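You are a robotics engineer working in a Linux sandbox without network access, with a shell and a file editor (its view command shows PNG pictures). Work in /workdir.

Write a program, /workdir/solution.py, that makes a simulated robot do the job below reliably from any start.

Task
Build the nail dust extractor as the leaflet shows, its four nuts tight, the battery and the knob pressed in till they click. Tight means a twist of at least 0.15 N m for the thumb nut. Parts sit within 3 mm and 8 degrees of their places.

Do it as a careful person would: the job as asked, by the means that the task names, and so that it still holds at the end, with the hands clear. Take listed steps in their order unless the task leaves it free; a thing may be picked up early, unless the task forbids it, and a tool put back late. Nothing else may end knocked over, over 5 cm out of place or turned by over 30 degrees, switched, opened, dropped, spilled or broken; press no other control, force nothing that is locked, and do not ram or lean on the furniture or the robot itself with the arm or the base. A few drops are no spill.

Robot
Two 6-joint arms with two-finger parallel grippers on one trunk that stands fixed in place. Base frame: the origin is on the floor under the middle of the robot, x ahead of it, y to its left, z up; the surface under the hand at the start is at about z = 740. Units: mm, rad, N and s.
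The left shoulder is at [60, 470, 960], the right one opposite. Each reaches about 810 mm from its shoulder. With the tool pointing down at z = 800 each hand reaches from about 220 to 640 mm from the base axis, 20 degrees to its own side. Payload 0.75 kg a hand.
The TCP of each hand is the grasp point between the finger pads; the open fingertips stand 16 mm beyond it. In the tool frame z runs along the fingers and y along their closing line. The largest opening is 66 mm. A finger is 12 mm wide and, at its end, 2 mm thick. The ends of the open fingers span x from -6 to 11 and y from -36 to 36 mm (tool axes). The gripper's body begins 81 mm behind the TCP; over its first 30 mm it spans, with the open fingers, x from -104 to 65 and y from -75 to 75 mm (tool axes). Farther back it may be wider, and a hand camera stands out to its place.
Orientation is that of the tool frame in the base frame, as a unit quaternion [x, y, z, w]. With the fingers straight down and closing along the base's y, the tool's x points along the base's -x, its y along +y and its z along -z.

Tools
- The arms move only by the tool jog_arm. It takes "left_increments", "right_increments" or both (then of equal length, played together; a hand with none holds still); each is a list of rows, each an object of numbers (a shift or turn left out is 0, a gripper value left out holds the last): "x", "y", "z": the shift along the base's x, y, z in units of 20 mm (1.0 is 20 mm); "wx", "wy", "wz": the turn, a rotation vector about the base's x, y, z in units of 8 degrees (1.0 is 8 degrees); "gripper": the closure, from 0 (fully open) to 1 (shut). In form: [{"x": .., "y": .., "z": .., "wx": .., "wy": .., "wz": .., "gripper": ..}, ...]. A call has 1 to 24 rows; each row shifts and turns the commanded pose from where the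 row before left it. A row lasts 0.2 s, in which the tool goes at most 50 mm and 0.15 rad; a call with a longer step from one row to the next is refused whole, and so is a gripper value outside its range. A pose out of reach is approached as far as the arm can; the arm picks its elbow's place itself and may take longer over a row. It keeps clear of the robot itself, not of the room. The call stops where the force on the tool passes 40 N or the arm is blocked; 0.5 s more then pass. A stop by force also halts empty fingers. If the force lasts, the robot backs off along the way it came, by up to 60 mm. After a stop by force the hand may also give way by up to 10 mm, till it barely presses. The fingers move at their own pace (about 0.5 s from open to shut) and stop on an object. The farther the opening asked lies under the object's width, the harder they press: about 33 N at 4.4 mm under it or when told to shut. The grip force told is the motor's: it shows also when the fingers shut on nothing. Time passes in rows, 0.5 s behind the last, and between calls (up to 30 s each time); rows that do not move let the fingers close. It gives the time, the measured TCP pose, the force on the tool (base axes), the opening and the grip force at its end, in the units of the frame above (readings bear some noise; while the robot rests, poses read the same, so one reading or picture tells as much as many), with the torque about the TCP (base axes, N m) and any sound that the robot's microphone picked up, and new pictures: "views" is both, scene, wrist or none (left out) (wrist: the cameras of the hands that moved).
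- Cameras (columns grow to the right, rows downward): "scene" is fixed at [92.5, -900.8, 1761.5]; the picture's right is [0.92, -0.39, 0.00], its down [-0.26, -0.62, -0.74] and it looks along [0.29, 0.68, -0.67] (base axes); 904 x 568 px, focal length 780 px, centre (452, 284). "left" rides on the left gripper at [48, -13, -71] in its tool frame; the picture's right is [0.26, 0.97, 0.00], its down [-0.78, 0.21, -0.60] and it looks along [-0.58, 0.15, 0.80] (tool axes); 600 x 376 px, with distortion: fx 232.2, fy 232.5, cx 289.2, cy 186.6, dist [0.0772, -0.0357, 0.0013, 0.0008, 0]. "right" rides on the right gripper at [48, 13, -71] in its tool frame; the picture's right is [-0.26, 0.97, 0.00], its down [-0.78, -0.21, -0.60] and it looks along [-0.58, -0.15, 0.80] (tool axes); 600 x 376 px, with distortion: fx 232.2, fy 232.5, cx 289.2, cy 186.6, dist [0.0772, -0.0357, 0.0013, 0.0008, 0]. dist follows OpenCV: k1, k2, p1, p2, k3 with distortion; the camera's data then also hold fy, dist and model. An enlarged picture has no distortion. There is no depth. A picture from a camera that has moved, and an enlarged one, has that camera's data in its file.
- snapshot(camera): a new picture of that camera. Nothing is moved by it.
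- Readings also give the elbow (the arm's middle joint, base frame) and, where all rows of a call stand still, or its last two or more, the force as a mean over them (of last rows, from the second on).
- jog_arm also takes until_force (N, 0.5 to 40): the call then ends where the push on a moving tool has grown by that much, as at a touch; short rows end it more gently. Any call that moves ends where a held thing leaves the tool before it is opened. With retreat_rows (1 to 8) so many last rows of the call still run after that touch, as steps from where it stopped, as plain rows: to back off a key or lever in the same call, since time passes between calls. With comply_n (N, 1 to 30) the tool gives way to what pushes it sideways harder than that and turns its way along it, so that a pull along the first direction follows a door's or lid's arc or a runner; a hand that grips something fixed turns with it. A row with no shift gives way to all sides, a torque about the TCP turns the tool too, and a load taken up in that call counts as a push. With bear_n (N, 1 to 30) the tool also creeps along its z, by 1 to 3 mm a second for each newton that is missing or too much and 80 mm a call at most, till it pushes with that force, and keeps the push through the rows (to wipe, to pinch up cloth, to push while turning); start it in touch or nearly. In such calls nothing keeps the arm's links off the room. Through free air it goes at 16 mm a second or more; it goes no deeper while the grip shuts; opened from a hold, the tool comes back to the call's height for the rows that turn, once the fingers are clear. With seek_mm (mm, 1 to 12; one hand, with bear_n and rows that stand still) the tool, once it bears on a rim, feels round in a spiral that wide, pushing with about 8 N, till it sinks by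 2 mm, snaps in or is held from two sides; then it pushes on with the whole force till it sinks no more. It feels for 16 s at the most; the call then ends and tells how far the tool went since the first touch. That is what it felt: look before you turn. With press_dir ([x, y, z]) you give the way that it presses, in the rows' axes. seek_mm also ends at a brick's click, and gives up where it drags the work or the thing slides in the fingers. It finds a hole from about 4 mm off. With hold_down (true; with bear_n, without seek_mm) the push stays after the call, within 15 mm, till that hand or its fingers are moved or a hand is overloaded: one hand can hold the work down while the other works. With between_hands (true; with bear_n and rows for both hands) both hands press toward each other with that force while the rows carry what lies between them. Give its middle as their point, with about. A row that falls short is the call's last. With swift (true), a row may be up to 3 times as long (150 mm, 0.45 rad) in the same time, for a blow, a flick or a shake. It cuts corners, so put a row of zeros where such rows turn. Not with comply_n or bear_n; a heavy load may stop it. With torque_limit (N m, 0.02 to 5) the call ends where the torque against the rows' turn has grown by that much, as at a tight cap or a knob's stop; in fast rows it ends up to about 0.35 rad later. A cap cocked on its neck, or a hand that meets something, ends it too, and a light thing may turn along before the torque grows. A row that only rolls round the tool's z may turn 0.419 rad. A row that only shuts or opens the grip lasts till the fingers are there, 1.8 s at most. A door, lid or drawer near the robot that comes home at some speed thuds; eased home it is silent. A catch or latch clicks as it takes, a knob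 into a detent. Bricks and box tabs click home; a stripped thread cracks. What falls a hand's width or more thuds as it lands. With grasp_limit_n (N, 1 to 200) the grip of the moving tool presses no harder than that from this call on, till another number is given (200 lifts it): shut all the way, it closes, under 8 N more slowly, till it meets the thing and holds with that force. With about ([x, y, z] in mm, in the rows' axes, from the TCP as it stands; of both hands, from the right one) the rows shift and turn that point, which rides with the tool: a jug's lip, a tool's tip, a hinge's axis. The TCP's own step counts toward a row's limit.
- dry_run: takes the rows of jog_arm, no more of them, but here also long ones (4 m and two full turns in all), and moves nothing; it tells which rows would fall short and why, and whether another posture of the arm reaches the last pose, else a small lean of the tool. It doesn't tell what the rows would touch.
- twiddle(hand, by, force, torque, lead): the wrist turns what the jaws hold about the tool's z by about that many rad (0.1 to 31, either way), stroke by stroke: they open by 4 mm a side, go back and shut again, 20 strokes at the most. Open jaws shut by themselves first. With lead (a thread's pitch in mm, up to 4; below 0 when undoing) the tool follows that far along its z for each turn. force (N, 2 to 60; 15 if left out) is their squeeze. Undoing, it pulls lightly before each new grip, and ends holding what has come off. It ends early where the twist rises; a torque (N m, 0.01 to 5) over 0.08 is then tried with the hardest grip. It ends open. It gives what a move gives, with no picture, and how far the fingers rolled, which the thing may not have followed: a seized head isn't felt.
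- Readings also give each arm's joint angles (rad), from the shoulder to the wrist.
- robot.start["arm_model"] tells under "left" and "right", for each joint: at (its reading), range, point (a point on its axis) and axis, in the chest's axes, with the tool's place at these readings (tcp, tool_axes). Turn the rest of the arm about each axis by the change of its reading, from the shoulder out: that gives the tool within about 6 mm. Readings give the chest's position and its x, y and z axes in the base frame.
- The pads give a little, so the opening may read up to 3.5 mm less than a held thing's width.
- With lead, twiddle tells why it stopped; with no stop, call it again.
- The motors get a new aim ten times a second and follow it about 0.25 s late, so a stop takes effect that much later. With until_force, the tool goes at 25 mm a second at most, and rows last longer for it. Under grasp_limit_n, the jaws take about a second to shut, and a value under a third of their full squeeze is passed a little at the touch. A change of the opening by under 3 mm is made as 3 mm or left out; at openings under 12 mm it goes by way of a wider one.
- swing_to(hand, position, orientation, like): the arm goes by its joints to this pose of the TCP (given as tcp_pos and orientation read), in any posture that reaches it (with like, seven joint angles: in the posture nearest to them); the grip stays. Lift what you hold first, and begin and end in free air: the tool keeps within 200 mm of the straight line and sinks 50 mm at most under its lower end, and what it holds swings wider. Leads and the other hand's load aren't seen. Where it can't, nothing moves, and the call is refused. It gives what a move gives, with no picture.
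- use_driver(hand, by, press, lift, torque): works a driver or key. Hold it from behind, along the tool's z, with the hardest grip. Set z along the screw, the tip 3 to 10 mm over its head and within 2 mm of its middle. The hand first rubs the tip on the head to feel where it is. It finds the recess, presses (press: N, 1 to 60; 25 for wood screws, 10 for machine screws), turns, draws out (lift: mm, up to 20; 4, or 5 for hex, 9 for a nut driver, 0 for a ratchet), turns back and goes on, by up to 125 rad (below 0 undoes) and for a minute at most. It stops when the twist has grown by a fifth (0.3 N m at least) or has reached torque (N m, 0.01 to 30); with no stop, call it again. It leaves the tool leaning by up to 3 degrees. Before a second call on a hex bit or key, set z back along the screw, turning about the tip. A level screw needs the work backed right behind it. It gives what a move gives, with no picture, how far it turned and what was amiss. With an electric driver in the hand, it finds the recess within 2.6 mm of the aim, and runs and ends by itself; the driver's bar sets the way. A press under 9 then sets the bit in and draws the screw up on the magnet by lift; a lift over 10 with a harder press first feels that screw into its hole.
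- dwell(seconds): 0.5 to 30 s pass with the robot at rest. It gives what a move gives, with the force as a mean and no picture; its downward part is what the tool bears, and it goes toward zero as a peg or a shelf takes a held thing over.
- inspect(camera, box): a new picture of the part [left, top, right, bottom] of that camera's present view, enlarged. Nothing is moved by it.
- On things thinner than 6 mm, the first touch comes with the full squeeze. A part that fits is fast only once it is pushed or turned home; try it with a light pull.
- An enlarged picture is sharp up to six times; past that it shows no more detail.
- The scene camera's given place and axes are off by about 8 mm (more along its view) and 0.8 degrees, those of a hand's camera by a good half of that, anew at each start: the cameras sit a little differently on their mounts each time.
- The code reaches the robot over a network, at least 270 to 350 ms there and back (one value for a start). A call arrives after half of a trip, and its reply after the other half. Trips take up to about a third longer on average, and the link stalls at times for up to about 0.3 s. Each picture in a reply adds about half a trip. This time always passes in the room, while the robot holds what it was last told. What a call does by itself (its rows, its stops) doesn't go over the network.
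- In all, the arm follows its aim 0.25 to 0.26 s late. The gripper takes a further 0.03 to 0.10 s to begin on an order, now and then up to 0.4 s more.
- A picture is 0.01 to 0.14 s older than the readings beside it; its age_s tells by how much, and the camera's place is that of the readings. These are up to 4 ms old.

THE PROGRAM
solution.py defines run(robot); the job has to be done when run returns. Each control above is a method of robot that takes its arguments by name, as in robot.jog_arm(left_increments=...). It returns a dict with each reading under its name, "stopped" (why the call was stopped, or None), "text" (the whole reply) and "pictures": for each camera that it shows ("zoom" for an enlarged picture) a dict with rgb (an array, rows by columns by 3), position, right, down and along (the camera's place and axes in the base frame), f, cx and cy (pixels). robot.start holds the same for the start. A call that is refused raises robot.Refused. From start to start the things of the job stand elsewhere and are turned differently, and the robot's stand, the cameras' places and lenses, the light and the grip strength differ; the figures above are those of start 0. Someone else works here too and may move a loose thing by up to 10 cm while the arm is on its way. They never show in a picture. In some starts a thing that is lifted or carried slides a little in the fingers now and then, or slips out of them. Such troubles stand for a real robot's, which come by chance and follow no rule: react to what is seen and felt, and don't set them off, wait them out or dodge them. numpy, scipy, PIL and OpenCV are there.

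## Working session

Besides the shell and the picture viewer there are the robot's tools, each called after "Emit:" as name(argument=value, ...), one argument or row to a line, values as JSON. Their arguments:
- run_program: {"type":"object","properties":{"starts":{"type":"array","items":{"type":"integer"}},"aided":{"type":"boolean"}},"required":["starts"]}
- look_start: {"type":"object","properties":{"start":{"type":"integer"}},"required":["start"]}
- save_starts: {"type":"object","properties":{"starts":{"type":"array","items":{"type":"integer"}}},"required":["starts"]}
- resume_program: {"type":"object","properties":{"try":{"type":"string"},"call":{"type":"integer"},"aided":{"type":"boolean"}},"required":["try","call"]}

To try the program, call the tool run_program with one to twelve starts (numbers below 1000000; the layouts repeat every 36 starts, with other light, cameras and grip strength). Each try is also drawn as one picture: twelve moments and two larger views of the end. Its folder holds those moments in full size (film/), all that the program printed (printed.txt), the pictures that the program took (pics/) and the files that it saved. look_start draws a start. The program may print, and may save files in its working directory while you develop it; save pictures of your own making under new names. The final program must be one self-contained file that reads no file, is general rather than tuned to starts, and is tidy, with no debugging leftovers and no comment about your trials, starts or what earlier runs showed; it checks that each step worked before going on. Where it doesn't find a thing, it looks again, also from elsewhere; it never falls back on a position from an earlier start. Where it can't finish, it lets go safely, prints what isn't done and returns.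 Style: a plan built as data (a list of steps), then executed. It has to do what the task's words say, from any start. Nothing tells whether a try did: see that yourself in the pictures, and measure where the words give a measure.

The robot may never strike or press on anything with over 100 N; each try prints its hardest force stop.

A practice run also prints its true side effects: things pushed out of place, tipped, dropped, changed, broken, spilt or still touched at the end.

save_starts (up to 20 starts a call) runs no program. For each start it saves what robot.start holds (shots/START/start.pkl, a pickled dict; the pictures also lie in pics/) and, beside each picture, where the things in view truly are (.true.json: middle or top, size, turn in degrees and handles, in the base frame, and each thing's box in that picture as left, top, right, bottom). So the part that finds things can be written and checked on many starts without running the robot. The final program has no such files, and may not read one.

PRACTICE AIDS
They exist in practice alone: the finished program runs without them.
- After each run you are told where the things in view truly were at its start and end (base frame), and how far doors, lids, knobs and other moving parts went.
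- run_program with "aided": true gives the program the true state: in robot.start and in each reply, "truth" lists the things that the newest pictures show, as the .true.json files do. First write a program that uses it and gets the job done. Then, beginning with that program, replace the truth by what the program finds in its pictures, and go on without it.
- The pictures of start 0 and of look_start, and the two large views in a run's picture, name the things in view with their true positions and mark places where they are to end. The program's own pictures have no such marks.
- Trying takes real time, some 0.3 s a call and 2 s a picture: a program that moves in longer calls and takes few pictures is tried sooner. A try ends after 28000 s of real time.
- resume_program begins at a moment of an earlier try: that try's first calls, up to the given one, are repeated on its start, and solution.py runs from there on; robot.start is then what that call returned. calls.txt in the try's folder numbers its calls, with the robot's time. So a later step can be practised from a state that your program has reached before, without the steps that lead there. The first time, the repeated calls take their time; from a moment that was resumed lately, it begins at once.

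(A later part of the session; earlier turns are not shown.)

```bash
cd /workdir && cat src/a_geometry.py src/b_arm.py
```

```text
import contextlib
import copy
import functools
import itertools

import cv2
import numpy as np
from scipy.spatial import ConvexHull
from scipy.spatial.transform import Rotation

TABLE = 740.0
UP = np.array([0.0, 0.0, 1.0])


# ---------------------------------------------------------------- geometry

def spin(vector):
    """Rotation matrix of a rotation vector."""
    return cv2.Rodrigues(np.array(vector, float))[0]


def unspin(matrix):
    """Rotation vector of a rotation matrix."""
    axis = np.array([matrix[2, 1] - matrix[1, 2], matrix[0, 2] - matrix[2, 0], matrix[1, 0] - matrix[0, 1]]) / 2
    sine, cosine = np.linalg.norm(axis), (np.trace(matrix) - 1) / 2
    if cosine < -0.99:
        return Rotation.from_matrix(matrix).as_rotvec()
    return axis * (np.arctan2(sine, cosine) / sine if sine > 1e-9 else 1.0)


def pose(place=(0, 0, 0), axes=None):
    result = np.eye(4)
    result[:3, 3] = place
    if axes is not None:
        result[:3, :3] = axes
    return result


def flat(place, yaw=0.0):
    return pose(place, spin([0, 0, yaw]))


def inverse(a):
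    return pose(-a[:3, :3].T @ a[:3, 3], a[:3, :3].T)


def carry(a, points):
    return np.asarray(points) @ a[:3, :3].T + a[:3, 3]


def shifted(a, shift):
    return pose(shift) @ a


def raised(a, height):
    return shifted(a, height * UP)


def nudged(a, twist, pivot):
    """The pose a, turned by twist[3:] about the pivot and shifted by twist[:3]."""
    turn = spin(twist[3:])
    return pose(pivot - turn @ pivot + twist[:3], turn) @ a


def twist_between(a, b, pivot):
    """The twist about the pivot that takes pose a to pose b."""
    change = b @ inverse(a)
    return np.r_[carry(change, pivot) - pivot, unspin(change[:3, :3])]


def blend(a, b, t):
    turn = unspin(b[:3, :3] @ a[:3, :3].T)
    return pose(a[:3, 3] + t * (b[:3, 3] - a[:3, 3]), spin(t * turn) @ a[:3, :3])


def line_of(a, b, step, turn_step=0.1):
    """Poses along the straight way from a to b, without a."""
    twist = twist_between(a, b, a[:3, 3])
    count = int(max(np.linalg.norm(twist[:3]) / step, np.linalg.norm(twist[3:]) / turn_step)) + 1
    return [blend(a, b, (i + 1) / count) for i in range(count)]


def hand_pose(place, yaw=0.0, lean=0.0):
    """Fingers down, closing across the heading yaw, their tips swung towards that heading by lean."""
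    return pose(place, spin([0, 0, yaw]) @ spin([0, -lean, 0]) @ np.diag([-1.0, 1.0, -1.0]))


def yaw_of(a):
    return np.arctan2(a[1, 0], a[0, 0])


def tilt_of(a):
    return np.arccos(np.clip(a[2, 2], -1, 1))


def is_upright(a):
    return tilt_of(a) < 0.38


def is_level(a):
    return abs(a[2, 2]) > 0.93


def wrapped(angle):
    return (angle + np.pi) % (2 * np.pi) - np.pi


def unit(vector):
    return np.asarray(vector, float) / (np.linalg.norm(vector) + 1e-12)


def heading(vector):
    return np.arctan2(vector[1], vector[0])


def spread(shift, turn):
    """Covariance of a twist with these deviations (mm, degrees), one for all axes or one for each."""
    return np.diag(np.r_[np.broadcast_to(shift, 3), np.radians(np.broadcast_to(turn, 3))] ** 2)


def moved_spread(covariance, offset):
    """A twist's covariance, told about a pivot that lies at this offset from its own."""
    lever = np.eye(6)
    lever[:3, 3:] = np.cross(np.eye(3), offset).T
    return lever @ covariance @ lever.T


def grid(middle, half_x, half_y, step):
    x, y = np.meshgrid(np.arange(-half_x, half_x + 0.1, step), np.arange(-half_y, half_y + 0.1, step))
    return np.c_[x.ravel(), y.ravel(), 0 * x.ravel()] + middle


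def compass(count):
    """So many level unit vectors, evenly spread."""
    angles = np.arange(count) * 2 * np.pi / count
    return np.c_[np.cos(angles), np.sin(angles), 0 * angles]


class Solid:
    """A convex body."""

    def __init__(self, corners):
        self.corners = np.array(corners, float)
        planes = np.unique(ConvexHull(self.corners).equations.round(5), axis=0)
        self.normals, self.levels = planes[:, :3].T, planes[:, 3]

    def distance(self, points):
        return (points @ self.normals + self.levels).max(-1)

    def hides(self, points, eye, grown):
        here, there = points @ self.normals + self.levels - grown, eye @ self.normals + self.levels - grown
        crossing = here / np.where(here == there, 1e-9, here - there)
        enter, leave = np.where(here > 0, crossing, 0).max(-1), np.where(there > 0, crossing, 1).min(-1)
        return (enter < leave) & ~((here > 0) & (there > 0)).any(-1)

    def skin(self, step):
        """Points on its surface, about a step apart."""
        points = []
        for a, b, c in self.corners[ConvexHull(self.corners).simplices]:
            count = int(max(np.linalg.norm([b - a, c - a, c - b], axis=1)) / step * 2) + 1
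            points += [a + (i * (b - a) + j * (c - a)) / count for i in range(count + 1) for j in range(count + 1 - i)]
        points = np.array(points)
        return np.vstack([self.corners, points[np.unique(np.floor(points / step), axis=0, return_index=True)[1]]])


def box(xs, ys, zs):
    return Solid(list(itertools.product(xs, ys, zs)))


class Trouble(Exception):
    """Something that didn't work."""


# ---------------------------------------------------------------- arms

class Chain:
    """Kinematics of one arm: waist, shoulder, elbow, forearm roll, wrist pitch and wrist roll."""
    AXES = np.eye(3)[[2, 1, 1, 2, 1, 2]]
    LINKS = np.array([[0, 0, 0], [59.55, 0, 300], [0, 0, 300], [0, 0, 0], [0, 0, 0], [0, 0, 199.7]])

    def __init__(self, model, chest):
        self.shoulder = carry(chest, model["point"][1])
        self.base = chest[:3, :3]

    def unfold(self, q):
        """The tool's pose, and each joint's axis and place."""
        turn, place = self.base, self.shoulder
        axes, places = np.empty((6, 3)), np.empty((6, 3))
        for j in range(6):
            axes[j], places[j] = turn @ self.AXES[j], place
            turn = turn @ spin(self.AXES[j] * q[j])
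            place = place + turn @ self.LINKS[j]
        return pose(place, turn), axes, places

    def forward(self, q):
        return self.unfold(q)[0]

    def jacobian(self, q, point):
        """The twist about a point of the tool that each joint makes."""
        tool, axes, places = self.unfold(q)
        return np.vstack([np.cross(axes, carry(tool, point) - places).T, axes.T])

    def wrist(self, tool):
        """The wrist's place, from the shoulder."""
        return (carry(tool, -self.LINKS[5]) - self.shoulder) @ self.base

    def solve(self, tool):
        """The elbow-up joint angles for a pose; with a straight elbow if it is too far."""
        wrist = self.wrist(tool)
        upper, fore, stretch = np.linalg.norm([self.LINKS[1], self.LINKS[2], wrist], axis=1)
        cosine = np.clip((stretch ** 2 - upper ** 2 - fore ** 2) / (2 * upper * fore), -1, 1)
        bend, crank = np.arccos(cosine), np.arctan2(*self.LINKS[1, [0, 2]])
        pitch = np.arctan2(np.hypot(*wrist[:2]), wrist[2]) - np.arctan2(fore * np.sin(bend), upper + fore * cosine)
        rest = (self.base @ spin([0, 0, heading(wrist)]) @ spin([0, pitch + bend, 0])).T @ tool[:3, :3]
        return np.array([heading(wrist), pitch - crank, bend + crank,
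                         heading(rest[:, 2]), tilt_of(rest), np.arctan2(rest[2, 1], -rest[2, 0])])


def finger_corners(side):
    """Cuts through a shut finger from its tip to its root, in the tool frame."""
    cuts = [(16, (-1, 9), (0, 1.5)), (-34, (-20, 19), (4.3, 23)), (-50, (-26, 28), (5.8, 26.3)), (-81, (-20, 20), (7, 26.5))]
    return [(x, side * y, z) for z, xs, ys in cuts for x in xs for y in ys]


FINGERS = {side: [Solid(finger_corners(side)[:8]), Solid(finger_corners(side)[4:])] for side in (1, -1)}
FINGER_SKIN = Solid(finger_corners(1)).skin(5)
BODY_SKIN = np.vstack([solid.skin(14) for solid in (
    box((-30, 30), (-76, 76), (-110, -81)),
    Solid([(x, y, z) for x, z in ((55, -59), (67, -72), (57, -86), (42, -72)) for y in (-24, 24)]),
    Solid([(x, y, z) for x, z in ((-104, -81), (-118, -112), (-75, -146), (-66, -100)) for y in (-24, 24)]))]
    + [box((-32, 32), (-35, 35), (-225, -130)).corners])
FINGERTIP = np.array([4.0, 0, 16])


def hand_skin(gap):
    finger = FINGER_SKIN + [0, gap / 2, 0]
    return np.vstack([finger, finger * [1, -1, 1], BODY_SKIN])


class Arm:
    """One arm with its hand. All poses that it takes and gives are true ones, as far as it is calibrated."""
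    LOWEST, HIGHEST = np.array([-1.5, -1.0, 0.4, -1.5, 0.3, -2.95]), np.array([1.5, 1.2, 2.8, 1.5, 2.12, 2.95])
    STIFFNESS = np.array([200, 270, 230, 60, 90, 20])  # N m per rad
    EASY_ELBOW = 0.66
    HOVER = np.array([0, -0.018, 0, 0, 0, 0])  # lifts the hand by about a centimetre

    def __init__(self, robot, side):
        start = robot.start
        self.robot, self.side, self.reply = robot, side, start
        self.chain = Chain(start["arm_model"][side], pose(start["chest position"], np.transpose(start["chest axes"])))
        self.lens = start["pictures"][side]
        self.nominal_mount = inverse(self.read_pose()) @ camera_pose(self.lens)
        self.offsets, self.mount, self.slack = np.zeros(6), np.eye(4), 7.0
        self.command, self.aim = self.read_pose(), self.angles
        self.way, self.trim = np.zeros(6), np.zeros(6)
        self.load, self.grip, self.width = None, None, 0.0
        self.adrift, self.clicked = True, False

    def reading(self, name):
        return self.reply[self.side + "_" + name]

    def read_pose(self):
        return pose(self.reading("tcp_pos"), Rotation.from_quat(self.reading("orientation")).as_matrix())

    @property
    def angles(self):
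        return self.chain.solve(self.read_pose())

    @property
    def tool(self):
        return self.chain.forward(self.angles + self.offsets)

    @property
    def target(self):
        """The pose that the tool was last sent to."""
        return self.chain.forward(self.aim + self.offsets)

    @property
    def point(self):
        """The point of the tool that has to be exact: its load's foot, or else its fingertips."""
        return FINGERTIP if self.load is None else self.grip[:3, 3]

    @property
    def error(self):
        """The twist about that point from where the tool is to where it was sent."""
        tool = self.tool
        return twist_between(tool, self.target, carry(tool, self.point))

    @property
    def gap(self):
        return self.reading("finger_gap")

    @property
    def push(self):
        """The downward force, less the joints' friction on the way down."""
        return self.reading("ft_force")[2] - 3.5

    @property
    def twist(self):
        """The torque against a clockwise turn about the upright, as the wrist's roll tells it."""
        axis = self.read_pose()[:3, 2]
        return np.dot(self.reading("ft_torque"), axis) / axis[2]

    def posture(self, tool):
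        """Motor angles that bring the tool to a pose; None if it is out of reach."""
        q = self.chain.solve(tool) - self.offsets
        return q if (q > self.LOWEST).all() and (q < self.HIGHEST).all() else None

    def easy_posture(self, tool):
        """The same, but not with the elbow all but straight, as the arm is then unsteady."""
        q = self.posture(tool)
        return q if q is not None and q[2] > self.EASY_ELBOW else None

    def reachable(self, tool):
        q = self.posture(tool)
        if q is None:
            raise Trouble("the way is out of the %s arm's reach" % self.side)
        return q

    def lifted(self, tool, level, reach):
        """The pose raised to a level, and drawn in till the wrist is within this reach."""
        tool = raised(tool, max(0, level - tool[2, 3]))
        wrist = self.chain.wrist(tool)
        excess = np.hypot(*wrist[:2]) - np.sqrt(reach ** 2 - wrist[2] ** 2)
        return shifted(tool, -max(0, excess) * self.chain.base @ unit(wrist * [1, 1, 0]))

    def skin(self):
        """Points on the hand and on what it holds, in the tool frame."""
        points = hand_skin(self.gap)
        return points if self.load is None else np.vstack([points, carry(self.grip, self.load.kind.skin)])

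    def send(self, commands, **options):
        """Plays these commanded poses as rows."""
        rows = []
        for goal in commands:
            for target in line_of(self.command, goal, 48, 0.14):
                twist = twist_between(self.command, target, self.command[:3, 3])
                values = np.r_[twist[:3] / 20, twist[3:] / np.radians(8)]
                rows.append(dict(zip(("x", "y", "z", "wx", "wy", "wz"), values.tolist())))
                self.command = target
        for first in range(0, len(rows), 24):
            self.jog(rows[first:first + 24], **options)

    def jog(self, rows, **options):
        self.note(self.robot.jog_arm(**{self.side + "_increments": rows}, **options))

    def note(self, reply):
        self.reply = reply
        self.clicked |= any(sound in str(self.reply.get("heard")) for sound in ("snap", "click"))
        if self.reply["stopped"]:
            self.command, self.aim, self.adrift = self.read_pose(), self.angles, True
            raise Stopped(self.reply["stopped"])

    def lead(self, q):
        """By how much each joint has to be led for its sag and for its friction, the way it last went."""
        out = np.hypot(*self.chain.wrist(self.chain.forward(q))[:2])
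        sag, friction = np.array([[0, 2.5 - 0.061 * out, -6, 0, 0, 0], [2, 9.7 + 0.0234 * out, 8, 2, 1, 3]])
        return (sag + self.way * friction) / 1000

    def command_for(self, q):
        self.way = np.clip(self.way + (q - self.aim) / 0.0015, -1, 1)
        self.aim = q
        return self.chain.forward(q + self.lead(q) + self.trim)

    def play(self, postures, hold=1):
        commands = [self.command_for(q) for q in postures]
        self.send(commands + commands[-1:] * hold)

    def follow(self, poses, hold=1):
        self.play([self.reachable(tool) for tool in poses], hold)

    def slide(self, goal, step=20.0):
        """A straight move."""
        self.follow(line_of(self.target, goal, step))

    def turns_for(self, twist, height):
        """Joint turns for a small twist. The wrist makes the level part, as it has the least friction."""
        joints, axes = ([1, 3, 4, 5], [0, 1, 2, 5]) if height else ([3, 4, 5], [0, 1, 5])
        jacobian, turns = self.chain.jacobian(self.angles + self.offsets, self.point), np.zeros(6)
        turns[joints] = np.linalg.solve(jacobian[np.ix_(axes, joints)], twist[axes])
        return turns

    def correct(self, gain, height=True):
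        """Trims the next moves by the present error."""
        most = np.array([0, 0.04, 0, 0.07, 0.04, 0.07])
        self.trim = np.clip(self.trim + gain * self.turns_for(self.error, height), -most, most)

    def deflect(self, turns):
        """Commands the joints off their aim by each of these turns, one after the other."""
        self.send([self.chain.forward(self.aim + self.lead(self.aim) + self.trim + turn) for turn in turns])

    def wiggle(self, radius):
        """Circles once round the aim, as one feels for a hole."""
        shifts = [*radius * compass(10), radius * compass(1)[0], 0 * UP, 0 * UP]
        self.deflect([self.turns_for(np.r_[shift, 0, 0, 0], False) for shift in shifts])

    def descend(self, goal, tolerance=0.7):
        """Comes down to a pose through what should be free air, more exactly with each stage."""
        height = self.target[2, 3] - goal[2, 3]
        stages = [stage for stage in (80, 60, 42, 28, 14, 9, 5, 2) if stage < height - 3]
        for stage in stages + [0]:
            self.slide(raised(goal, stage), 6)
            if self.push > 10:
                raise Trouble("something is in the way of the %s hand" % self.side)
            if stage:
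                self.correct(0.85 if stage == stages[0] else 0.5, stage > 3)
        for _ in range(5):
            error = self.error
            if self.push < 6 and (np.hypot(*error[:2]) > tolerance or abs(error[5]) > tolerance / 75):
                self.correct(0.6, False)
                self.play([self.aim], 0)
        if np.linalg.norm(self.error[:3]) > 9:
            self.adrift = True
            raise Trouble("the %s hand doesn't get where it is sent" % self.side)

    def dip(self, goal):
        """Comes down to a pose from a hover, by the shoulder alone, and over again while it misses."""
        q = self.reachable(goal)
        for _ in range(4):
            self.play([q + share * self.HOVER for share in (1, 1, 0.5, 0)])
            miss = np.linalg.norm(self.error[:3])
            self.correct(0.6)
            if miss < 2.2:
                break

    def sink(self, height, step, force):
        """Goes straight down step by step; tells whether it got to the height before it pushed with the force."""
        while self.tool[2, 3] > height:
            if self.push > force or self.error[2] < -8 - 2 * force:
                return False
            self.follow([raised(self.target, -min(step, max(1, self.tool[2, 3] - height + 0.5)))])
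        return True

    def drag(self, shift):
        """Moves the hand by a shift against a load, which makes the soft arm lag."""
        goal = self.tool[:3, 3] + shift
        while (goal - self.tool[:3, 3]) @ unit(shift) > 2:
            if np.linalg.norm(self.error[:3]) > 40:
                raise Trouble("the %s hand's load doesn't slide" % self.side)
            rest = goal - self.tool[:3, 3]
            self.slide(shifted(self.target, np.r_[min(12, np.linalg.norm(rest)) * unit(rest[:2]), 0.5 * rest[2]]), 4)
        self.slide(pose(self.tool[:3, 3], self.target[:3, :3]), 4)

    def bear(self, force):
        """Pushes straight down with the fingertips, from the height that they have got to."""
        self.aim = self.reachable(raised(self.target, -max(0, self.error[2])))
        torques = -force * self.chain.jacobian(self.aim + self.offsets, FINGERTIP)[2] / 1000
        self.deflect([torques / self.STIFFNESS] * 2)

    def rise(self, height):
        """Goes straight up, by as much of this height as the reach allows."""
        start = raised(self.target, max(0, -self.error[2]))
        poses = itertools.takewhile(lambda tool: self.posture(tool) is not None, line_of(start, raised(start, height), 7))
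        self.play([self.posture(tool) for tool in poses] or [self.aim])

    def relieve(self):
        """Ends the push without lifting."""
        q = self.posture(raised(self.target, max(0, -self.error[2])))
        self.aim = self.aim if q is None else q
        self.play([self.aim], 0)

    def anchor(self):
        """Makes the commanded pose known exactly. Free air only."""
        goal = self.chain.forward(self.aim + self.lead(self.aim))
        with contextlib.suppress(self.robot.Refused):
            self.note(self.robot.swing_to(hand=self.side, position=goal[:3, 3].tolist(),
                                          orientation=Rotation.from_matrix(goal[:3, :3]).as_quat().tolist(),
                                          like=list(self.reading("joint angles"))))
            self.command, self.adrift = goal, False

    def open_to(self, gap, **options):
        self.jog([{"gripper": float(np.clip(1 - gap / 66, 0, 1))}], **options)

    def camera(self, tool):
        return tool @ self.nominal_mount @ self.mount

    def view_of(self, picture):
        q = self.chain.solve(camera_pose(picture) @ inverse(self.nominal_mount))
        tool = self.chain.forward(q + self.offsets)
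        view = View(picture, self.camera(tool))
        view.tool, view.angles = tool, q
        view.covers = [(solid, tool @ pose([0, side * self.gap / 2, 0]), self.slack)
                       for side in (1, -1) for solid in FINGERS[side]]
        view.load, view.grip = self.load, self.grip
        return view

    def look(self):
        return self.view_of(self.robot.snapshot(camera=self.side)["pictures"][self.side])

    def zoom(self, points, margin=6):
        """An enlarged picture of the place that these points span."""
        pixels = View(self.lens, self.camera(self.tool)).project(np.asarray(points, float))
        size = np.array(self.lens["rgb"].shape[1::-1])
        low, high = np.clip(pixels.min(0) - margin, 0, size - 30), np.clip(pixels.max(0) + margin, 30, size)
        box_ = [int(value) for value in (*low, *np.maximum(high, low + 30))]
        return self.view_of(self.robot.inspect(camera=self.side, box=box_)["pictures"]["zoom"])


class Stopped(Trouble):
    """A move that the robot cut short."""
```

```bash
cd /workdir && cat src/i_planner.py
```

```text
# ---------------------------------------------------------------- grips

LEANS = np.radians(np.arange(-40, 51, 5))
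TURN_STEP = 0.13


def pinch(turn, middle, tip):
    """The tool pose, turned so, in which the pads cross the upright through the origin at one height, with their tips at another."""
    return shifted(turn, middle * UP - carry(turn, FINGERTIP + UP * (middle - tip) / turn[2, 2]))


def upright_grip(kind, turn, gap=0.0):
    tip = kind.lowest + 5 * abs(turn[2, 0]) + gap / 2 * abs(turn[2, 1])
    return pinch(turn, max(tip + 1.5, (kind.lowest + kind.highest) / 2), tip)


def low_grip(height, depth, turn, gap=0.0):
    """The tips reach so deep below the middle of something this high, as far as the table lets them."""
    tip = max(height / 2 + depth * turn[2, 2], 1.2 + 5 * abs(turn[2, 0]) + gap / 2 * abs(turn[2, 1]))
    return pinch(turn, max(tip + 1, height / 2), tip)


def square_grips(kind, extent, sides, upright):
    """Grips that hold a part as it lies: tool pose, width held, room needed between the fingers, and cost."""
    for (yaw, width, length), lean in itertools.product(sides, LEANS):
        turn = hand_pose((0, 0, 0), yaw, lean)
        for grip, cost in [(upright_grip(kind, turn), 0)] if upright else [(low_grip(extent[2], 3.5, turn), 0),
                                                                           (low_grip(extent[2], 1, turn), 0.6)]:
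            for offset in (0, 22, -22, 44, -44):
                if not offset or abs(offset) < length / 2 - 17:
                    yield shifted(grip, carry(flat((0, 0, 0), yaw), [offset, 0, 0])), width, width, cost + abs(offset) / 45


def skew_grips(kind, extent, sides):
    """Grips that meet a block askew. They reach farther, but are good only for bringing it nearer."""
    for (yaw, width, length), lean, skew, roll in itertools.product(sides, LEANS[::2], np.arange(-3, 4) * 0.17, np.arange(-3, 4) * 0.12):
        span = (width / np.cos(skew) + (14 + 18 * abs(np.tan(lean))) * abs(np.tan(skew))) / np.cos(roll)
        grip = low_grip(extent[2], 5, hand_pose((0, 0, 0), yaw + skew, lean) @ pose(axes=spin([roll, 0, 0])), span + 7)
        if (skew or roll) and span < 59 and carry(grip, FINGERTIP)[2] + width / 2 * abs(grip[2, 1]) < extent[2] - 4:
            for offset in (0, 20 - length / 2, length / 2 - 20):
                yield (shifted(grip, carry(flat((0, 0, 0), yaw), [offset, 0, 0])), width, span,
                       1 + 3 * abs(skew) + 5 * abs(roll) + abs(offset) / 60)


@functools.lru_cache(64)
def grips_for(kind, extent, upright, skew):
    if kind.handle and upright:
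        sides = [(yaw, kind.width, 0) for yaw in np.arange(24) * np.pi / 12]
    elif upright:
        sides = [(yaw, kind.width, min(extent[0], 83 if kind is FRAME else 200)) for yaw in (0, np.pi)]
    else:
        sides = [(i * np.pi / 2, extent[1 - i % 2], extent[i % 2]) for i in range(4)
                 if extent[1 - i % 2] < 50 and (kind.turns or i % 2 == 0)]
    rows = list(square_grips(kind, extent, sides, upright))
    if skew and kind.turns and max(extent[1:]) < 50:
        rows += skew_grips(kind, extent, sides)
    return [np.array(column) for column in zip(*rows)] or [np.zeros((0, 4, 4)), *np.zeros((3, 0))]


class Grips:
    """The tool poses in a part's frame by which it can be taken as it lies."""

    def __init__(self, kind, place, skew=False):
        axis = np.abs(place[2, :3]).argmax()
        up, along = np.eye(3)[axis] * np.sign(place[2, axis]), np.eye(3)[2 if axis == 0 else 0]
        if not kind.turns and not is_level(place):
            up, along = place[2, :3], unit(UP - place[2, 2] * place[2, :3])
        axes = np.column_stack([along, np.cross(up, along), up])
        extent = tuple(round(kind.extent(direction), 1) for direction in axes.T)
        poses, self.widths, self.spans, self.costs = grips_for(kind, extent, bool(up[2] > 0.99), skew)
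        self.poses = pose(kind.middle - up * extent[2] / 2, axes) @ poses

    def only(self, chosen):
        grips = copy.copy(self)
        grips.__dict__ = {name: values[chosen] for name, values in vars(self).items()}
        return grips


def stances_near(kind, place):
    """The stances that one carry can give a part that lies so, and that don't take it farther from upright.

    Each comes with the poses, in the part's frame there, from which it falls into that stance when it is let go.
    """
    tilt = tilt_of(place)
    for stance in kind.stances:
        if tilt - 2.2 < tilt_of(stance) < min(tilt + 0.7, 2.2):
            releases = [np.eye(4)] if abs(tilt_of(stance) - tilt) < 0.38 else [inverse(stance) @ raised(stance, 2)]
            if kind.leanings and is_upright(stance) and not is_upright(place):
                releases = [raised(kind.leanings[0], 1.5)]
                releases += [releases[0] @ pose(2 * kind.middle, spin([0, np.pi, 0]))] * kind.reversible
            yield stance, releases


def strain(arm, tools, rise):
    """How awkward each of these tool poses is for an arm; infinite where it plainly can't take them.

    The arm is least exact when it is stretched out, and when the hand is in line with the forearm.
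    """
    fingers = tools[..., :3, 2]
    wrists = tools[..., :3, 3] - arm.chain.LINKS[5, 2] * fingers - arm.chain.shoulder
    stretch, out = np.linalg.norm(wrists, axis=-1), np.linalg.norm(wrists[..., :2], axis=-1)
    outwards = (tools[..., :2, :3] * (wrists[..., :2] / out[..., None])[..., None]).sum(-2)
    slope = np.arctan2(wrists[..., 2], out) - np.arccos(np.minimum(stretch / 606, 1))
    bend = np.arccos(np.clip(outwards[..., 2] * np.cos(slope) + fingers[..., 2] * np.sin(slope), -1, 1))
    lean = np.arccos(np.clip(-fingers[..., 2], -1, 1))
    cost = 2.5 * lean ** 2 + 0.8 * lean + 0.25 * (1 + outwards[..., 0])
    for excess in (lean - 0.7) / 0.12, (stretch - 560) / 45, (stretch - 585) / 10, (0.62 - bend) / 0.18:
        cost += np.maximum(excess, 0) ** 2
    stretch = np.maximum(stretch, np.linalg.norm(wrists + rise * UP, axis=-1))
    return np.where((stretch < 600) & (lean < 0.92) & (bend > 0.2) & (np.abs(tools[..., 2, 1]) < 0.4), cost, np.inf)


def cheapest(costs):
    """The indices of the finite costs, the lowest first."""
    return zip(*np.unravel_index(np.argsort(costs, axis=None)[:np.isfinite(costs).sum()], costs.shape))


class Carry:
    """One way to take a part somewhere. If that isn't its last carry, stop is the pose that it comes to rest in."""

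    def __init__(self, thing, arm, grips, index, opening, goal, cost):
        self.thing, self.arm, self.opening, self.goal, self.cost = thing, arm, opening, goal, cost
        self.grip, self.width, self.span = grips.poses[index], grips.widths[index], grips.spans[index]
        self.stop = None


class Planner:
    """Chooses arms, grips, and places to put a part down on its way."""
    REGRIP = 1.5

    def __init__(self, bench, shunned=(), graze=0.0):
        """shunned: tool poses at which a grip has failed. graze: how much nearer than usual the hand may come to things."""
        self.bench, self.shunned, self.graze = bench, shunned, graze
        self.known = {}

    def crowding(self, arm, tool, gap, rise, but):
        """The cost of how little room the hand has as it comes down to a pose from so far above; infinite if too little."""
        key = (arm.side, gap, rise, (tool.round(2) + 0.0).tobytes())
            reached = all(arm.posture(raised(tool, height)) is not None for height in (0, rise, -12))
            self.known[key] = self.tightness(tool, gap, but) if reached else np.inf

    def tightness(self, tool, gap, but):
        skin, least = hand_skin(gap), 7
        points, need = carry(tool, skin), np.clip(0.07 * (16 - skin[:, 2]) - 3, -3, 8)
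        if (points[:, 2] - TABLE < need + 8 * (skin[:, 2] < -20)).any():
            return np.inf
        for height in (0, 8, 20, 40):
            room = self.bench.room(points + height * UP, but, 12, -100)
            if (room + self.graze < np.maximum(need + 2, 1.0)).any():
                return np.inf
            least = min(least, room.min()) if height else least
        return (7 - least) / 4

    def opening(self, arm, tool, span, thing):
        """The cost of how little room the fingers have to come down on a part, and how far to open them."""
        wide, narrow = min(span + 13, 66), min(span + 7, 66)
        cost = self.crowding(arm, tool, wide, 40, [thing])
        return (cost, wide) if cost < 0.3 else min((cost, wide), (0.3 + self.crowding(arm, tool, narrow, 40, [thing]), narrow))

    def take_costs(self, grips, place):
        """For each arm, the cost of taking a part that lies so by each grip."""
        tools = place @ grips.poses
        costs = np.array([0.6 * strain(arm, tools, 40) + 0.1 * (arm in self.bench.away) for arm in self.bench.arms]) + grips.costs
        for tool in self.shunned:
            costs += 1.5 * (np.linalg.norm(tools[:, :3, 3] - tool[:3, 3], axis=1) < 30) * (tools[:, :3, 1] @ tool[:3, 1]) ** 4
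        return costs

    def lying(self, thing):
        """A part's pose, but no lower than what it lies on."""
        foot = thing.middle[2] - thing.kind.extent(thing.pose[2, :3]) / 2
        return raised(thing.pose, np.clip(self.bench.support(thing.middle, 0) - foot, 0, 4) * is_level(thing.pose))

    def takes(self, thing, grips, count):
        """The cost for each arm of so many of the easiest grips; the others cost infinitely much."""
        place = self.lying(thing)
        costs = self.take_costs(grips, place)
        kept = np.full(costs.shape, np.inf)
        for a, grip in cheapest(costs):
            kept[a, grip] = costs[a, grip] + self.opening(self.bench.arms[a], place @ grips.poses[grip], grips.spans[grip], thing)[0]
            if np.isfinite(kept).sum() == count:
                break
        return kept

    def direct(self, thing, place, grips, goals, rise, play):
        """The easiest carry from a place to one of the goals, where the fingers open by play; None if there is none."""
        puts, best = np.array(goals)[:, None] @ grips.poses, None
        costs = self.take_costs(grips, place)[:, None] + [strain(arm, puts, rise) for arm in self.bench.arms]
        for a, goal, grip in cheapest(costs):
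            arm, cost, limit = self.bench.arms[a], costs[a, goal, grip], best.cost - 0.2 if best else np.inf
            if cost > limit:
                break
            crowding, opening = self.opening(arm, place @ grips.poses[grip], grips.spans[grip], thing)
            if cost + crowding < limit:
                cost += crowding + self.crowding(arm, puts[goal, grip], grips.spans[grip] + play, rise, [thing])
                best = Carry(thing, arm, grips, grip, opening, goals[goal], cost) if cost < limit else best
        return best

    def resting_places(self, thing, stance):
        """For each free spot, the poses in which a part can lie there in this stance."""
        bench, half = self.bench, np.abs(stance[:3, :3]) @ thing.kind.size / 2
        floor = grid([*bench.middle[:2], TABLE], 320, 480, 4)
        free = [(bench.room(floor + level * UP, [thing], 8) > 5.5) & (floor[:, 0] > bench.middle[0] - 180) for level in (6, 14, 22, 30)]
        outline = np.array(list(itertools.product(*(np.linspace(-h, h, int(h / 3) + 2) for h in np.maximum(half[:2], 14)), [0])))
        turns = np.array([flat((0, 0, 0), yaw) for yaw in np.arange(24) * np.pi / 12])
        outlines = outline @ turns[:, :3, :3].transpose(0, 2, 1) - floor[0]
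        for spot in grid([*bench.middle[:2], 0], 175, 350, 25):
            spot[2] = bench.support(spot, 2 * half[:2].min())
            level, cells = int(spot[2] - TABLE) // 8, np.rint((outlines + spot) / 4).astype(int) @ [1, 161, 0]
            clear = (free[level][cells] & free[level + 1][cells]).all(1)
            if clear.any():
                yield pose(spot) @ turns[clear] @ stance

    def stops(self, thing, grips, takes, goals, rise, play):
        """Places to put a part down, each with a lower bound of its route's cost and the pose to let go in."""
        arms, kind = self.bench.arms, thing.kind
        for stance, releases in stances_near(kind, thing.pose):
            onward, any_yaw = Grips(kind, stance), not kind.turns and is_upright(stance)
            puts = np.array(goals[:1] if any_yaw else goals)[:, None] @ onward.poses
            costs, ends = np.array([strain(arm, puts, rise) for arm in arms]), np.full((2, len(onward.poses)), np.inf)
            totals = ((a, grip, costs[a, goal, grip] + onward.costs[grip]
                       + self.crowding(arms[a], puts[goal, grip], onward.spans[grip] + play, rise, [thing]))
                      for a, goal, grip in cheapest(costs))
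            for a, grip, total in itertools.islice((row for row in totals if row[2] < np.inf), 100):
                ends[a, grip] = min(ends[a, grip], total)
            tools, ends = onward.poses[np.isfinite(ends).any(0)], ends[:, np.isfinite(ends).any(0)]
            for places in self.resting_places(thing, stance) if ends.size else ():
                second = (np.array([0.6 * strain(arm, places[:, None] @ tools, 40) for arm in arms]) + ends[:, None]).min((0, 2))
                for release in releases:
                    first = np.array([strain(arm, (places @ release)[:, None] @ grips.poses, 40) for arm in arms]) + takes[:, None]
                    costs = self.REGRIP + 0.6 * first.min((0, 2)) + (second.min() if any_yaw else second)
                    yield from ((costs[i], places[i], places[i] @ release) for i in np.argsort(costs)[:2])

    def route(self, thing, goals, rise, play):
        """The first carry of the easiest way to one of the goals, with at most one stop; None if there is none."""
        start = self.lying(thing)
        best = self.direct(thing, start, Grips(thing.kind, start), goals, rise, play)
        if best and best.cost < self.REGRIP + 0.8:
            return best
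        grips = Grips(thing.kind, start, skew=True)
        takes = self.takes(thing, grips, 240)
        grips, takes = grips.only(np.isfinite(takes).any(0)), takes[:, np.isfinite(takes).any(0)]
        stops = sorted(self.stops(thing, grips, takes, goals, rise, play), key=lambda stop: stop[0]) if takes.size else []
        for bound, place, release in stops[:120]:
            if bound + 0.2 > (best.cost if best else 50):
                break
            first = self.direct(thing, start, grips, [release], 40, 6)
            second = first and self.direct(thing, place, Grips(thing.kind, place), goals, rise, play)
            if second and (not best or self.REGRIP + 0.6 * first.cost + second.cost < best.cost):
                best, first.stop, first.cost = first, place, self.REGRIP + 0.6 * first.cost + second.cost
        return best

    def aside(self, thing, spot=(0, 0, 0), distance=0):
        """The first carry to some place that the hands get at easily, at a distance from a spot; None if there is none."""
        def effort(places):
            return min(self.take_costs(Grips(thing.kind, place), place).min() for place in places[::6]) + abs(
                places[0, 1, 3] - self.bench.middle[1]) / 500
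        spots = [places for places in self.resting_places(thing, np.eye(4))
                 if np.linalg.norm(places[0, :2, 3] - spot[:2]) > distance + thing.kind.radius]
        goals = [place for places in sorted(spots, key=effort)[:24:4] for place in places[::2]]
        how = self.route(thing, goals, 40, 6) if goals else None
        if how and how.stop is None:
            how.stop = how.goal
        return how

    def next_carry(self, things, goals, rise, play):
        """What to do first to get one of these like parts to one of the goals; None if there is nothing.

        A part that lies on the housing comes first, and then the easiest.
        """
        def cost_of(thing):
            how = self.direct(thing, self.lying(thing), Grips(thing.kind, thing.pose), goals, rise, play)
            return thing.middle[2] < TABLE + 40, how.cost if how else np.inf
        for thing in sorted(things, key=cost_of):
            how = self.route(thing, goals, rise, play)
            if not how and not (is_upright(thing.pose) and self.takes(thing, Grips(thing.kind, thing.pose), 5).min() < 0.8):
                how = self.aside(thing)
            if how:
                return how
        return None

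    def stroke(self, nut):
        """The arm that best turns a nut, and its grips on the nut along one clockwise stroke."""
        def suits(tool):
            return arm.easy_posture(tool) is not None and strain(arm, tool, 12) + self.crowding(arm, tool, 36, 12, [nut]) < 5

        options, centre = [], pose(nut.pose[:3, 3])
        for arm, lean in itertools.product(self.bench.arms, LEANS[LEANS >= 0]):
            grips = [raised(upright_grip(NUT, hand_pose((0, 0, 0), heading(nut.middle - arm.chain.shoulder), lean)), 1.5)]
            while len(grips) < 24 and suits(centre @ grips[0]) and suits(centre @ grips[-1]):
                grips = [flat((0, 0, 0), TURN_STEP) @ grips[0], *grips, flat((0, 0, 0), -TURN_STEP) @ grips[-1]]
            options.append((len(grips) * TURN_STEP - 2.5 * lean, arm, grips[1:-1]))
        _, arm, grips = max(options, key=lambda option: option[0])
        if len(grips) < 5:
            raise Trouble("no hand can turn the nut")
        return arm, grips

    def fingertips_at(self, point, yaws, gap, travel, but):
        """The arm that best brings its fingertips to a point and moves them on from there, and its pose."""
        tools = np.array([hand_pose((0, 0, 0), yaw, lean) for yaw, lean in itertools.product(yaws, LEANS)])
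        tools = np.array([shifted(tool, point - carry(tool, FINGERTIP + [4 * np.sign(round(-tool[2, 0], 1)), 0, 0])) for tool in tools])
        costs = np.array([strain(arm, tools, 30) + strain(arm, pose(travel) @ tools, 30) for arm in self.bench.arms])
        for a, i in cheapest(costs):
            arm = self.bench.arms[a]
            if max(self.crowding(arm, shifted(tools[i], way), gap, 30, but) for way in (0 * UP, travel * UP)) < np.inf:
                return arm, tools[i]
        raise Trouble("no fingertips get to %.0f, %.0f" % tuple(point[:2]))

    def wall_grip(self, shift):
        """The arm and the pose that best draw the housing along by a wall, in line with its middle, and that wall's thickness."""
        housing = self.bench.housing
        along = unit(shift) @ housing[:3, :3]
        axis = np.abs(along).argmax()
        wall, thickness = (105, 54) if axis == 0 and along[0] > 0 else (80 * np.sign(along[axis]), 3.7)
        point = HOUSING_MIDDLE + along * (wall - HOUSING_MIDDLE[axis]) / along[axis]
        point[1 - axis], point[2] = np.clip(point[1 - axis], -32, 32), WALL_TOP - 10
        yaws = yaw_of(housing) + np.pi / 2 * np.array([1 - axis, 3 - axis])
        return *self.fingertips_at(carry(housing, point), yaws, thickness + 12, shift, []), thickness


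def imagined(bench, shift, things):
    """A bench to think things through on, with the housing shifted and only these parts."""
    bench = copy.copy(bench)
    bench.props, bench.things = dict(bench.props), [copy.copy(thing) for thing in things]
    bench.move_housing(shifted(bench.housing, shift))
    return bench


def hindrance(bench, thing, shift=0 * UP, kinds=()):
    """How hard a part would be to take with the housing shifted, and with only these kinds of other parts around."""
    others = [other for other in bench.things if other is not thing and other.kind in kinds and not other.seated]
    bench = imagined(bench, shift, [thing, *others])
    return min(9, Planner(bench).takes(bench.things[0], Grips(thing.kind, thing.pose, skew=True), 12).min())


def dead_ends(bench, steps, shift, in_the_way):
    """For how many of these steps' large parts there would be no way to the seat, with the housing shifted."""
    bench, count = imagined(bench, shift, [thing for thing in bench.things if thing not in in_the_way or thing.kind.turns]), 0
    for step in steps:
        things, how = bench.loose(step.kind), None
        if things and step.kind.turns:
            for _ in range(3):
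                how = step.next_carry(Planner(bench))
                if not how or how.stop is None:
                    break
                how.thing.pose = how.stop
            count += not how or how.stop is not None or how.cost > 8
        for thing in [how.thing] if how else things[:1]:
            thing.pose, thing.seated = bench.housing @ step.seat, True
    return count


def housing_shift(bench, steps):
    """The move towards the robot that best frees the parts behind the housing and brings these steps' seats within reach.

    It comes with the parts that are in its way.
    """
    def gap(thing, shift):
        skin = carry(inverse(bench.housing) @ pose(-shift) @ thing.pose, thing.kind.skin)
        return np.abs(skin - HOUSING_MIDDLE)[:, :2].max(1).min() - 108

    def option(shift):
        housing = shifted(bench.housing, shift)
        in_the_way = [thing for thing in near if gap(thing, shift) < min(35, gap(thing, 0 * UP) - 8)]
        efforts = [step.effort(bench, housing) for step in steps]
        efforts += [hindrance(bench, thing, shift, kinds[kinds.index(thing.kind):]) for thing in near
                    if thing.middle[0] > bench.middle[0] and thing.kind in kinds]
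        cost = shift.any() + np.linalg.norm(shift) / 60 + sum(0.5 + (thing.kind.radius / 35) ** 3 for thing in in_the_way)
        return cost + np.maximum(np.subtract(efforts, 2), 0).sum(), shift, in_the_way

    def has_room(shift):
        foot = carry(bench.housing, grid(HOUSING_MIDDLE + 3 * UP, 108, 108, 6)) + shift
        return foot[:, 0].mean() > bench.middle[0] - 102 and bench.room(foot, ["housing", *bench.things], 8, 0).min() > 5

    kinds = [step.kind for step in steps]
    near = [thing for thing in bench.things if not thing.seated and gap(thing, 0 * UP) < 140]
    options, best = [option(0 * UP)], (np.inf,)
    if options[0][0] < 1.4 and not dead_ends(bench, steps, *options[0][1:]):
        return options[0][1:]
    for length in range(25, 101, 15):
        options += sorted(map(option, filter(has_room, length * compass(30)[13:18])), key=lambda option: option[0])[:1]
    for _, shift, in_the_way in sorted(options, key=lambda option: option[0]):
        best = min(best, (dead_ends(bench, steps, shift, in_the_way), shift, in_the_way), key=lambda option: option[0])
        if not best[0]:
            break
    return best[1:]
```

```bash
cd /workdir && cat src/j_worker.py
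```

```text
# ---------------------------------------------------------------- handling

def hover(kind, place, tool):
    """How far a hand has to be raised from its grip on a part for the fingertips to be well over it."""
    return max(40, carry(place, kind.corners)[:, 2].max() - carry(tool, FINGERTIP)[2] + 30)


class Worker:
    """Takes parts up and puts them down."""

    def __init__(self, robot):
        self.bench = Bench(robot)
        self.finder = Finder(self.bench)
        self.shunned, self.lost, self.held = [], {}, None

    @property
    def planner(self):
        return Planner(self.bench, self.shunned)

    def lose(self, thing, why=""):
        """Notes that it is no longer known where a part is."""
        self.bench.things.remove(thing)
        self.lost[thing.kind] = thing
        for arm in self.bench.arms:
            arm.load = None if arm.load is thing else arm.load
        return Trouble("the %s %s" % (thing.kind.name, why))

    def find_again(self, kind):
        """Looks for a lost part under the place where it last was, then around that, and then everywhere."""
        bench, thing = self.bench, self.lost.pop(kind, None)
        if thing and self.finder.missing(kind):
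            spot = bench.landing(thing)
            self.finder.follow_up(spot, kind)
            self.finder.search([kind], spot, 150, 110)
        for _ in range(2):
            if not bench.loose(kind):
                self.finder.search([kind], bench.middle, 700, 110)

    def among_parts(self, view, but=None):
        """The view with the fitted parts and the hand's load known to stand in its way, but for one part."""
        things = [thing for thing in self.bench.things if thing.seated and thing is not but]
        view = view.behind((solid, thing.pose) for thing in things for solid in thing.kind.shape.solids)
        return view.behind((solid, view.tool @ view.grip) for solid in view.load.kind.shape.solids) if view.load not in (None, but) else view

    def close_view(self, arm, thing, place, margin):
        kind = thing.kind
        view = arm.zoom(carry(place, kind.middle + (kind.corners - kind.middle) * (1 + margin / kind.radius)), 2)
        return self.among_parts(view, thing).behind((solid, self.bench.housing) for solid in HOUSING.solids)

    def sighted(self, arm, thing, place):
        """A part's pose as it shows from here; None if it doesn't show at this place."""
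        view = self.close_view(arm, thing, place, 8)
        view.tinted = thing.kind not in (SPACER, KNOB)
        fit = refit([view], thing.kind, place, spread([1, 1, 2], 1), Fit.WIDE)
        miss = twist_between(place, fit.pose, carry(place, thing.kind.middle))
        near = np.hypot(*miss[:2]) < 3 and abs(miss[2]) < (6.5 if thing.kind is BATTERY else 3)
        return fit.pose if fit.quality > 0.5 and near and np.linalg.norm(miss[3:5]) < 0.12 else None

    def is_there(self, thing):
        """Looks at a part from where it shows best."""
        arm, tool = self.bench.vantage(carry(thing.pose, 2.3 * thing.kind.middle), 150 + 1.5 * thing.kind.radius, but=[thing])
        self.bench.travel(arm, tool)
        return self.sighted(arm, thing, thing.pose) is not None

    def review(self, spot):
        """Looks whether the loose parts around a spot still lie where they did, and finds those that don't."""
        for thing in list(self.bench.things):
            if not thing.seated and np.linalg.norm(thing.middle - spot) < thing.kind.radius + 130:
                with contextlib.suppress(Trouble):
                    if not self.is_there(thing):
                        self.lose(thing)
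                        self.find_again(thing.kind)

    def check_place(self, arm, thing):
        """Makes sure from above that a part still lies where it did, and tells its place more exactly."""
        view = self.close_view(arm, thing, thing.pose, 10)
        tilt = 0.3 if thing.kind.radius < 15 else 1
        doubt = spread([2, 2, 0.8], [tilt, tilt, 2])
        fit = refit([view], thing.kind, thing.pose, doubt, Fit.WIDE)
        if fit.quality < 0.65:
            fit = max((refit([view], thing.kind, shifted(thing.pose, 3 * shift), doubt, Fit.WIDE) for shift in [UP, -UP, *compass(6)]),
                      key=lambda fit: fit.support)
        if fit.quality < 0.5:
            raise self.lose(thing, "isn't where it was")
        thing.pose = fit.pose

    def check_hold(self, arm):
        """Makes sure by the fingers' gap that a part is still in the hand."""
        arm.load.pose = arm.tool @ arm.grip
        if arm.gap < arm.width - 5:
            raise self.lose(arm.load, "has left the hand")

    def check_load(self, arm):
        """Finds out how a part sits in the hand, as it may have slid or swung between the fingers; tells how clearly."""
        self.check_hold(arm)
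        kind = arm.load.kind
        view = self.close_view(arm, arm.load, arm.load.pose, 10)
        view.tinted = kind is not SPACER
        guess, doubt = view.tool @ arm.grip, spread([1.2, 1.2, 0.7], 1.5)
        fit = refit([view], kind, guess, doubt)
        slips = [nudged(guess, np.r_[-drop * UP, swing * view.tool[:3, 1]], carry(view.tool, FINGERTIP - 4 * UP))
                 for drop, swing in itertools.product((0, 3, 6), (0, -0.15, 0.15))]
        slid = max((refit([view], kind, slip, doubt * 3, Fit.WIDE) for slip in slips), key=lambda fit: fit.support)
        fit = slid if slid.support > 1.15 * fit.support else fit
        if fit.quality < 0.42:
            raise Trouble("the %s doesn't sit right in the hand" % kind.name)
        arm.grip, arm.load.pose = inverse(view.tool) @ fit.pose, fit.pose
        return fit.quality

    def take(self, how):
        arm, thing = how.arm, how.thing
        tool = thing.pose @ how.grip
        self.shunned.append(tool)
        arm.open_to(how.opening)
        self.bench.travel(arm, raised(tool, hover(thing.kind, thing.pose, tool)))
        self.check_place(arm, thing)
        tool = thing.pose @ how.grip
        arm.descend(tool, 1.0)
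        arm.open_to(0, grasp_limit_n=thing.kind.squeeze)
        if not how.width - 5 < arm.gap < how.span + 2.5:
            raise self.lose(thing, "isn't between the fingers")
        arm.load, arm.width, self.held = thing, how.width, (thing.pose, tool)
        arm.grip = shifted(inverse(how.grip), (inverse(arm.tool) @ tool)[:3, 3] * [1, 0, 1])
        arm.rise(40)
        self.check_hold(arm)

    def let_go(self, arm, rise, play=6):
        arm.relieve()
        arm.load.pose = arm.tool @ arm.grip
        arm.open_to(max(arm.width, arm.gap) + play)
        arm.load = None
        arm.rise(rise)

    def set_down(self, arm, place, tool):
        """Puts what a hand holds down by touch, about at this place and with the hand turned so."""
        skin = arm.load.kind.skin
        tool = raised(tool, carry(place, skin)[:, 2].min() - carry(tool @ arm.grip, skin)[:, 2].min())
        self.bench.travel(arm, raised(tool, 40))
        self.check_hold(arm)
        arm.descend(raised(tool, 12), 3)
        arm.sink(tool[2, 3] - 6, 2.5, 3)
        arm.sink(tool[2, 3] + 3, 2.5, 8)
        self.let_go(arm, hover(arm.load.kind, tool @ arm.grip, tool))

    def relay(self, how):
        """Puts a part down on its way, and sees how it has come to lie."""
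        thing = how.thing
        self.set_down(how.arm, how.goal, how.goal @ how.grip)
        self.lose(thing)
        self.find_again(thing.kind)

    def clear_hands(self):
        """Gets the hands into free air, and puts back what they hold."""
        for arm in self.bench.arms:
            if arm.load:
                with contextlib.suppress(Trouble):
                    self.check_hold(arm)
            if arm not in self.bench.away:
                if not arm.load and arm.reading("grasp_force") > 2:
                    arm.open_to(arm.gap + 10)
                arm.rise(40)
            if arm.load:
                thing = arm.load
                self.set_down(arm, *self.held)
                self.lose(thing)

    def housing_from(self, arm):
        """The housing's pose as it shows from here, unless the hand's load hides too much of it."""
        fit = Fit([self.among_parts(arm.look())], HOUSING, self.bench.housing, spread([1.5, 1.5, 0.5], [0.1, 0.1, 0.4]), Fit.FINE)
        if fit.count < 80:
            return self.bench.housing
        if fit.quality < 0.35:
            raise Trouble("the housing isn't where it was")
        return fit.pose

    def locate_housing(self):
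        """Looks where the housing now stands."""
        bench, eyes = self.bench, []
        for _ in range(3):
            arm, tool = bench.vantage(carry(bench.housing, HOUSING_MIDDLE + 95 * UP), 250, eyes)
            bench.travel(arm, tool)
            view, doubt = arm.look(), spread([4, 4, 0.7], [0.15, 0.15, 2])
            fit = Fit([self.among_parts(view)], HOUSING, bench.housing, doubt)
            if fit.quality < 0.6:
                yaws = yaw_of(bench.housing) + np.radians(np.arange(-42, 43, 3))
                guesses = search([view], HOUSING, grid(bench.housing[:3, 3], 120, 120, 6), yaws, 6)
                fit = max([fit] + [Fit([view], HOUSING, guess, doubt) for _, guess in guesses], key=lambda fit: fit.support)
            if fit.quality > 0.42:
                if np.abs(carry(fit.pose, HOUSING_CORNERS) - carry(bench.housing, HOUSING_CORNERS))[:, :2].max() > 0.8:
                    bench.move_housing(fit.pose)
                return
            eyes.append(view.eye)
        raise Trouble("the housing isn't to be seen")

    def set_aside(self, thing, spot, distance):
        how = self.planner.aside(thing, spot, distance)
        if not how:
            raise Trouble("the %s can't be got out of the way" % thing.kind.name)
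        self.take(how)
        self.relay(how)

    def shift_housing(self, steps):
        """Draws the open housing nearer, if these steps need that."""
        bench = self.bench
        shift, others = housing_shift(bench, steps)
        if not shift.any():
            return
        for thing in others:
            self.set_aside(thing, carry(bench.housing, HOUSING_MIDDLE) + shift, 190)
        arm, tool, thickness = self.planner.wall_grip(shift)
        arm.open_to(thickness + 12)
        bench.travel(arm, raised(tool, 30))
        arm.descend(tool, 1.5)
        arm.open_to(0, grasp_limit_n=30)
        if abs(arm.gap - thickness + 0.5) > 2.7:
            raise Trouble("the housing's wall isn't between the fingers")
        arm.drag(shift)
        bench.move_housing(shifted(bench.housing, shift))
        arm.open_to(thickness + 12)
        arm.rise(30)
        self.locate_housing()
```

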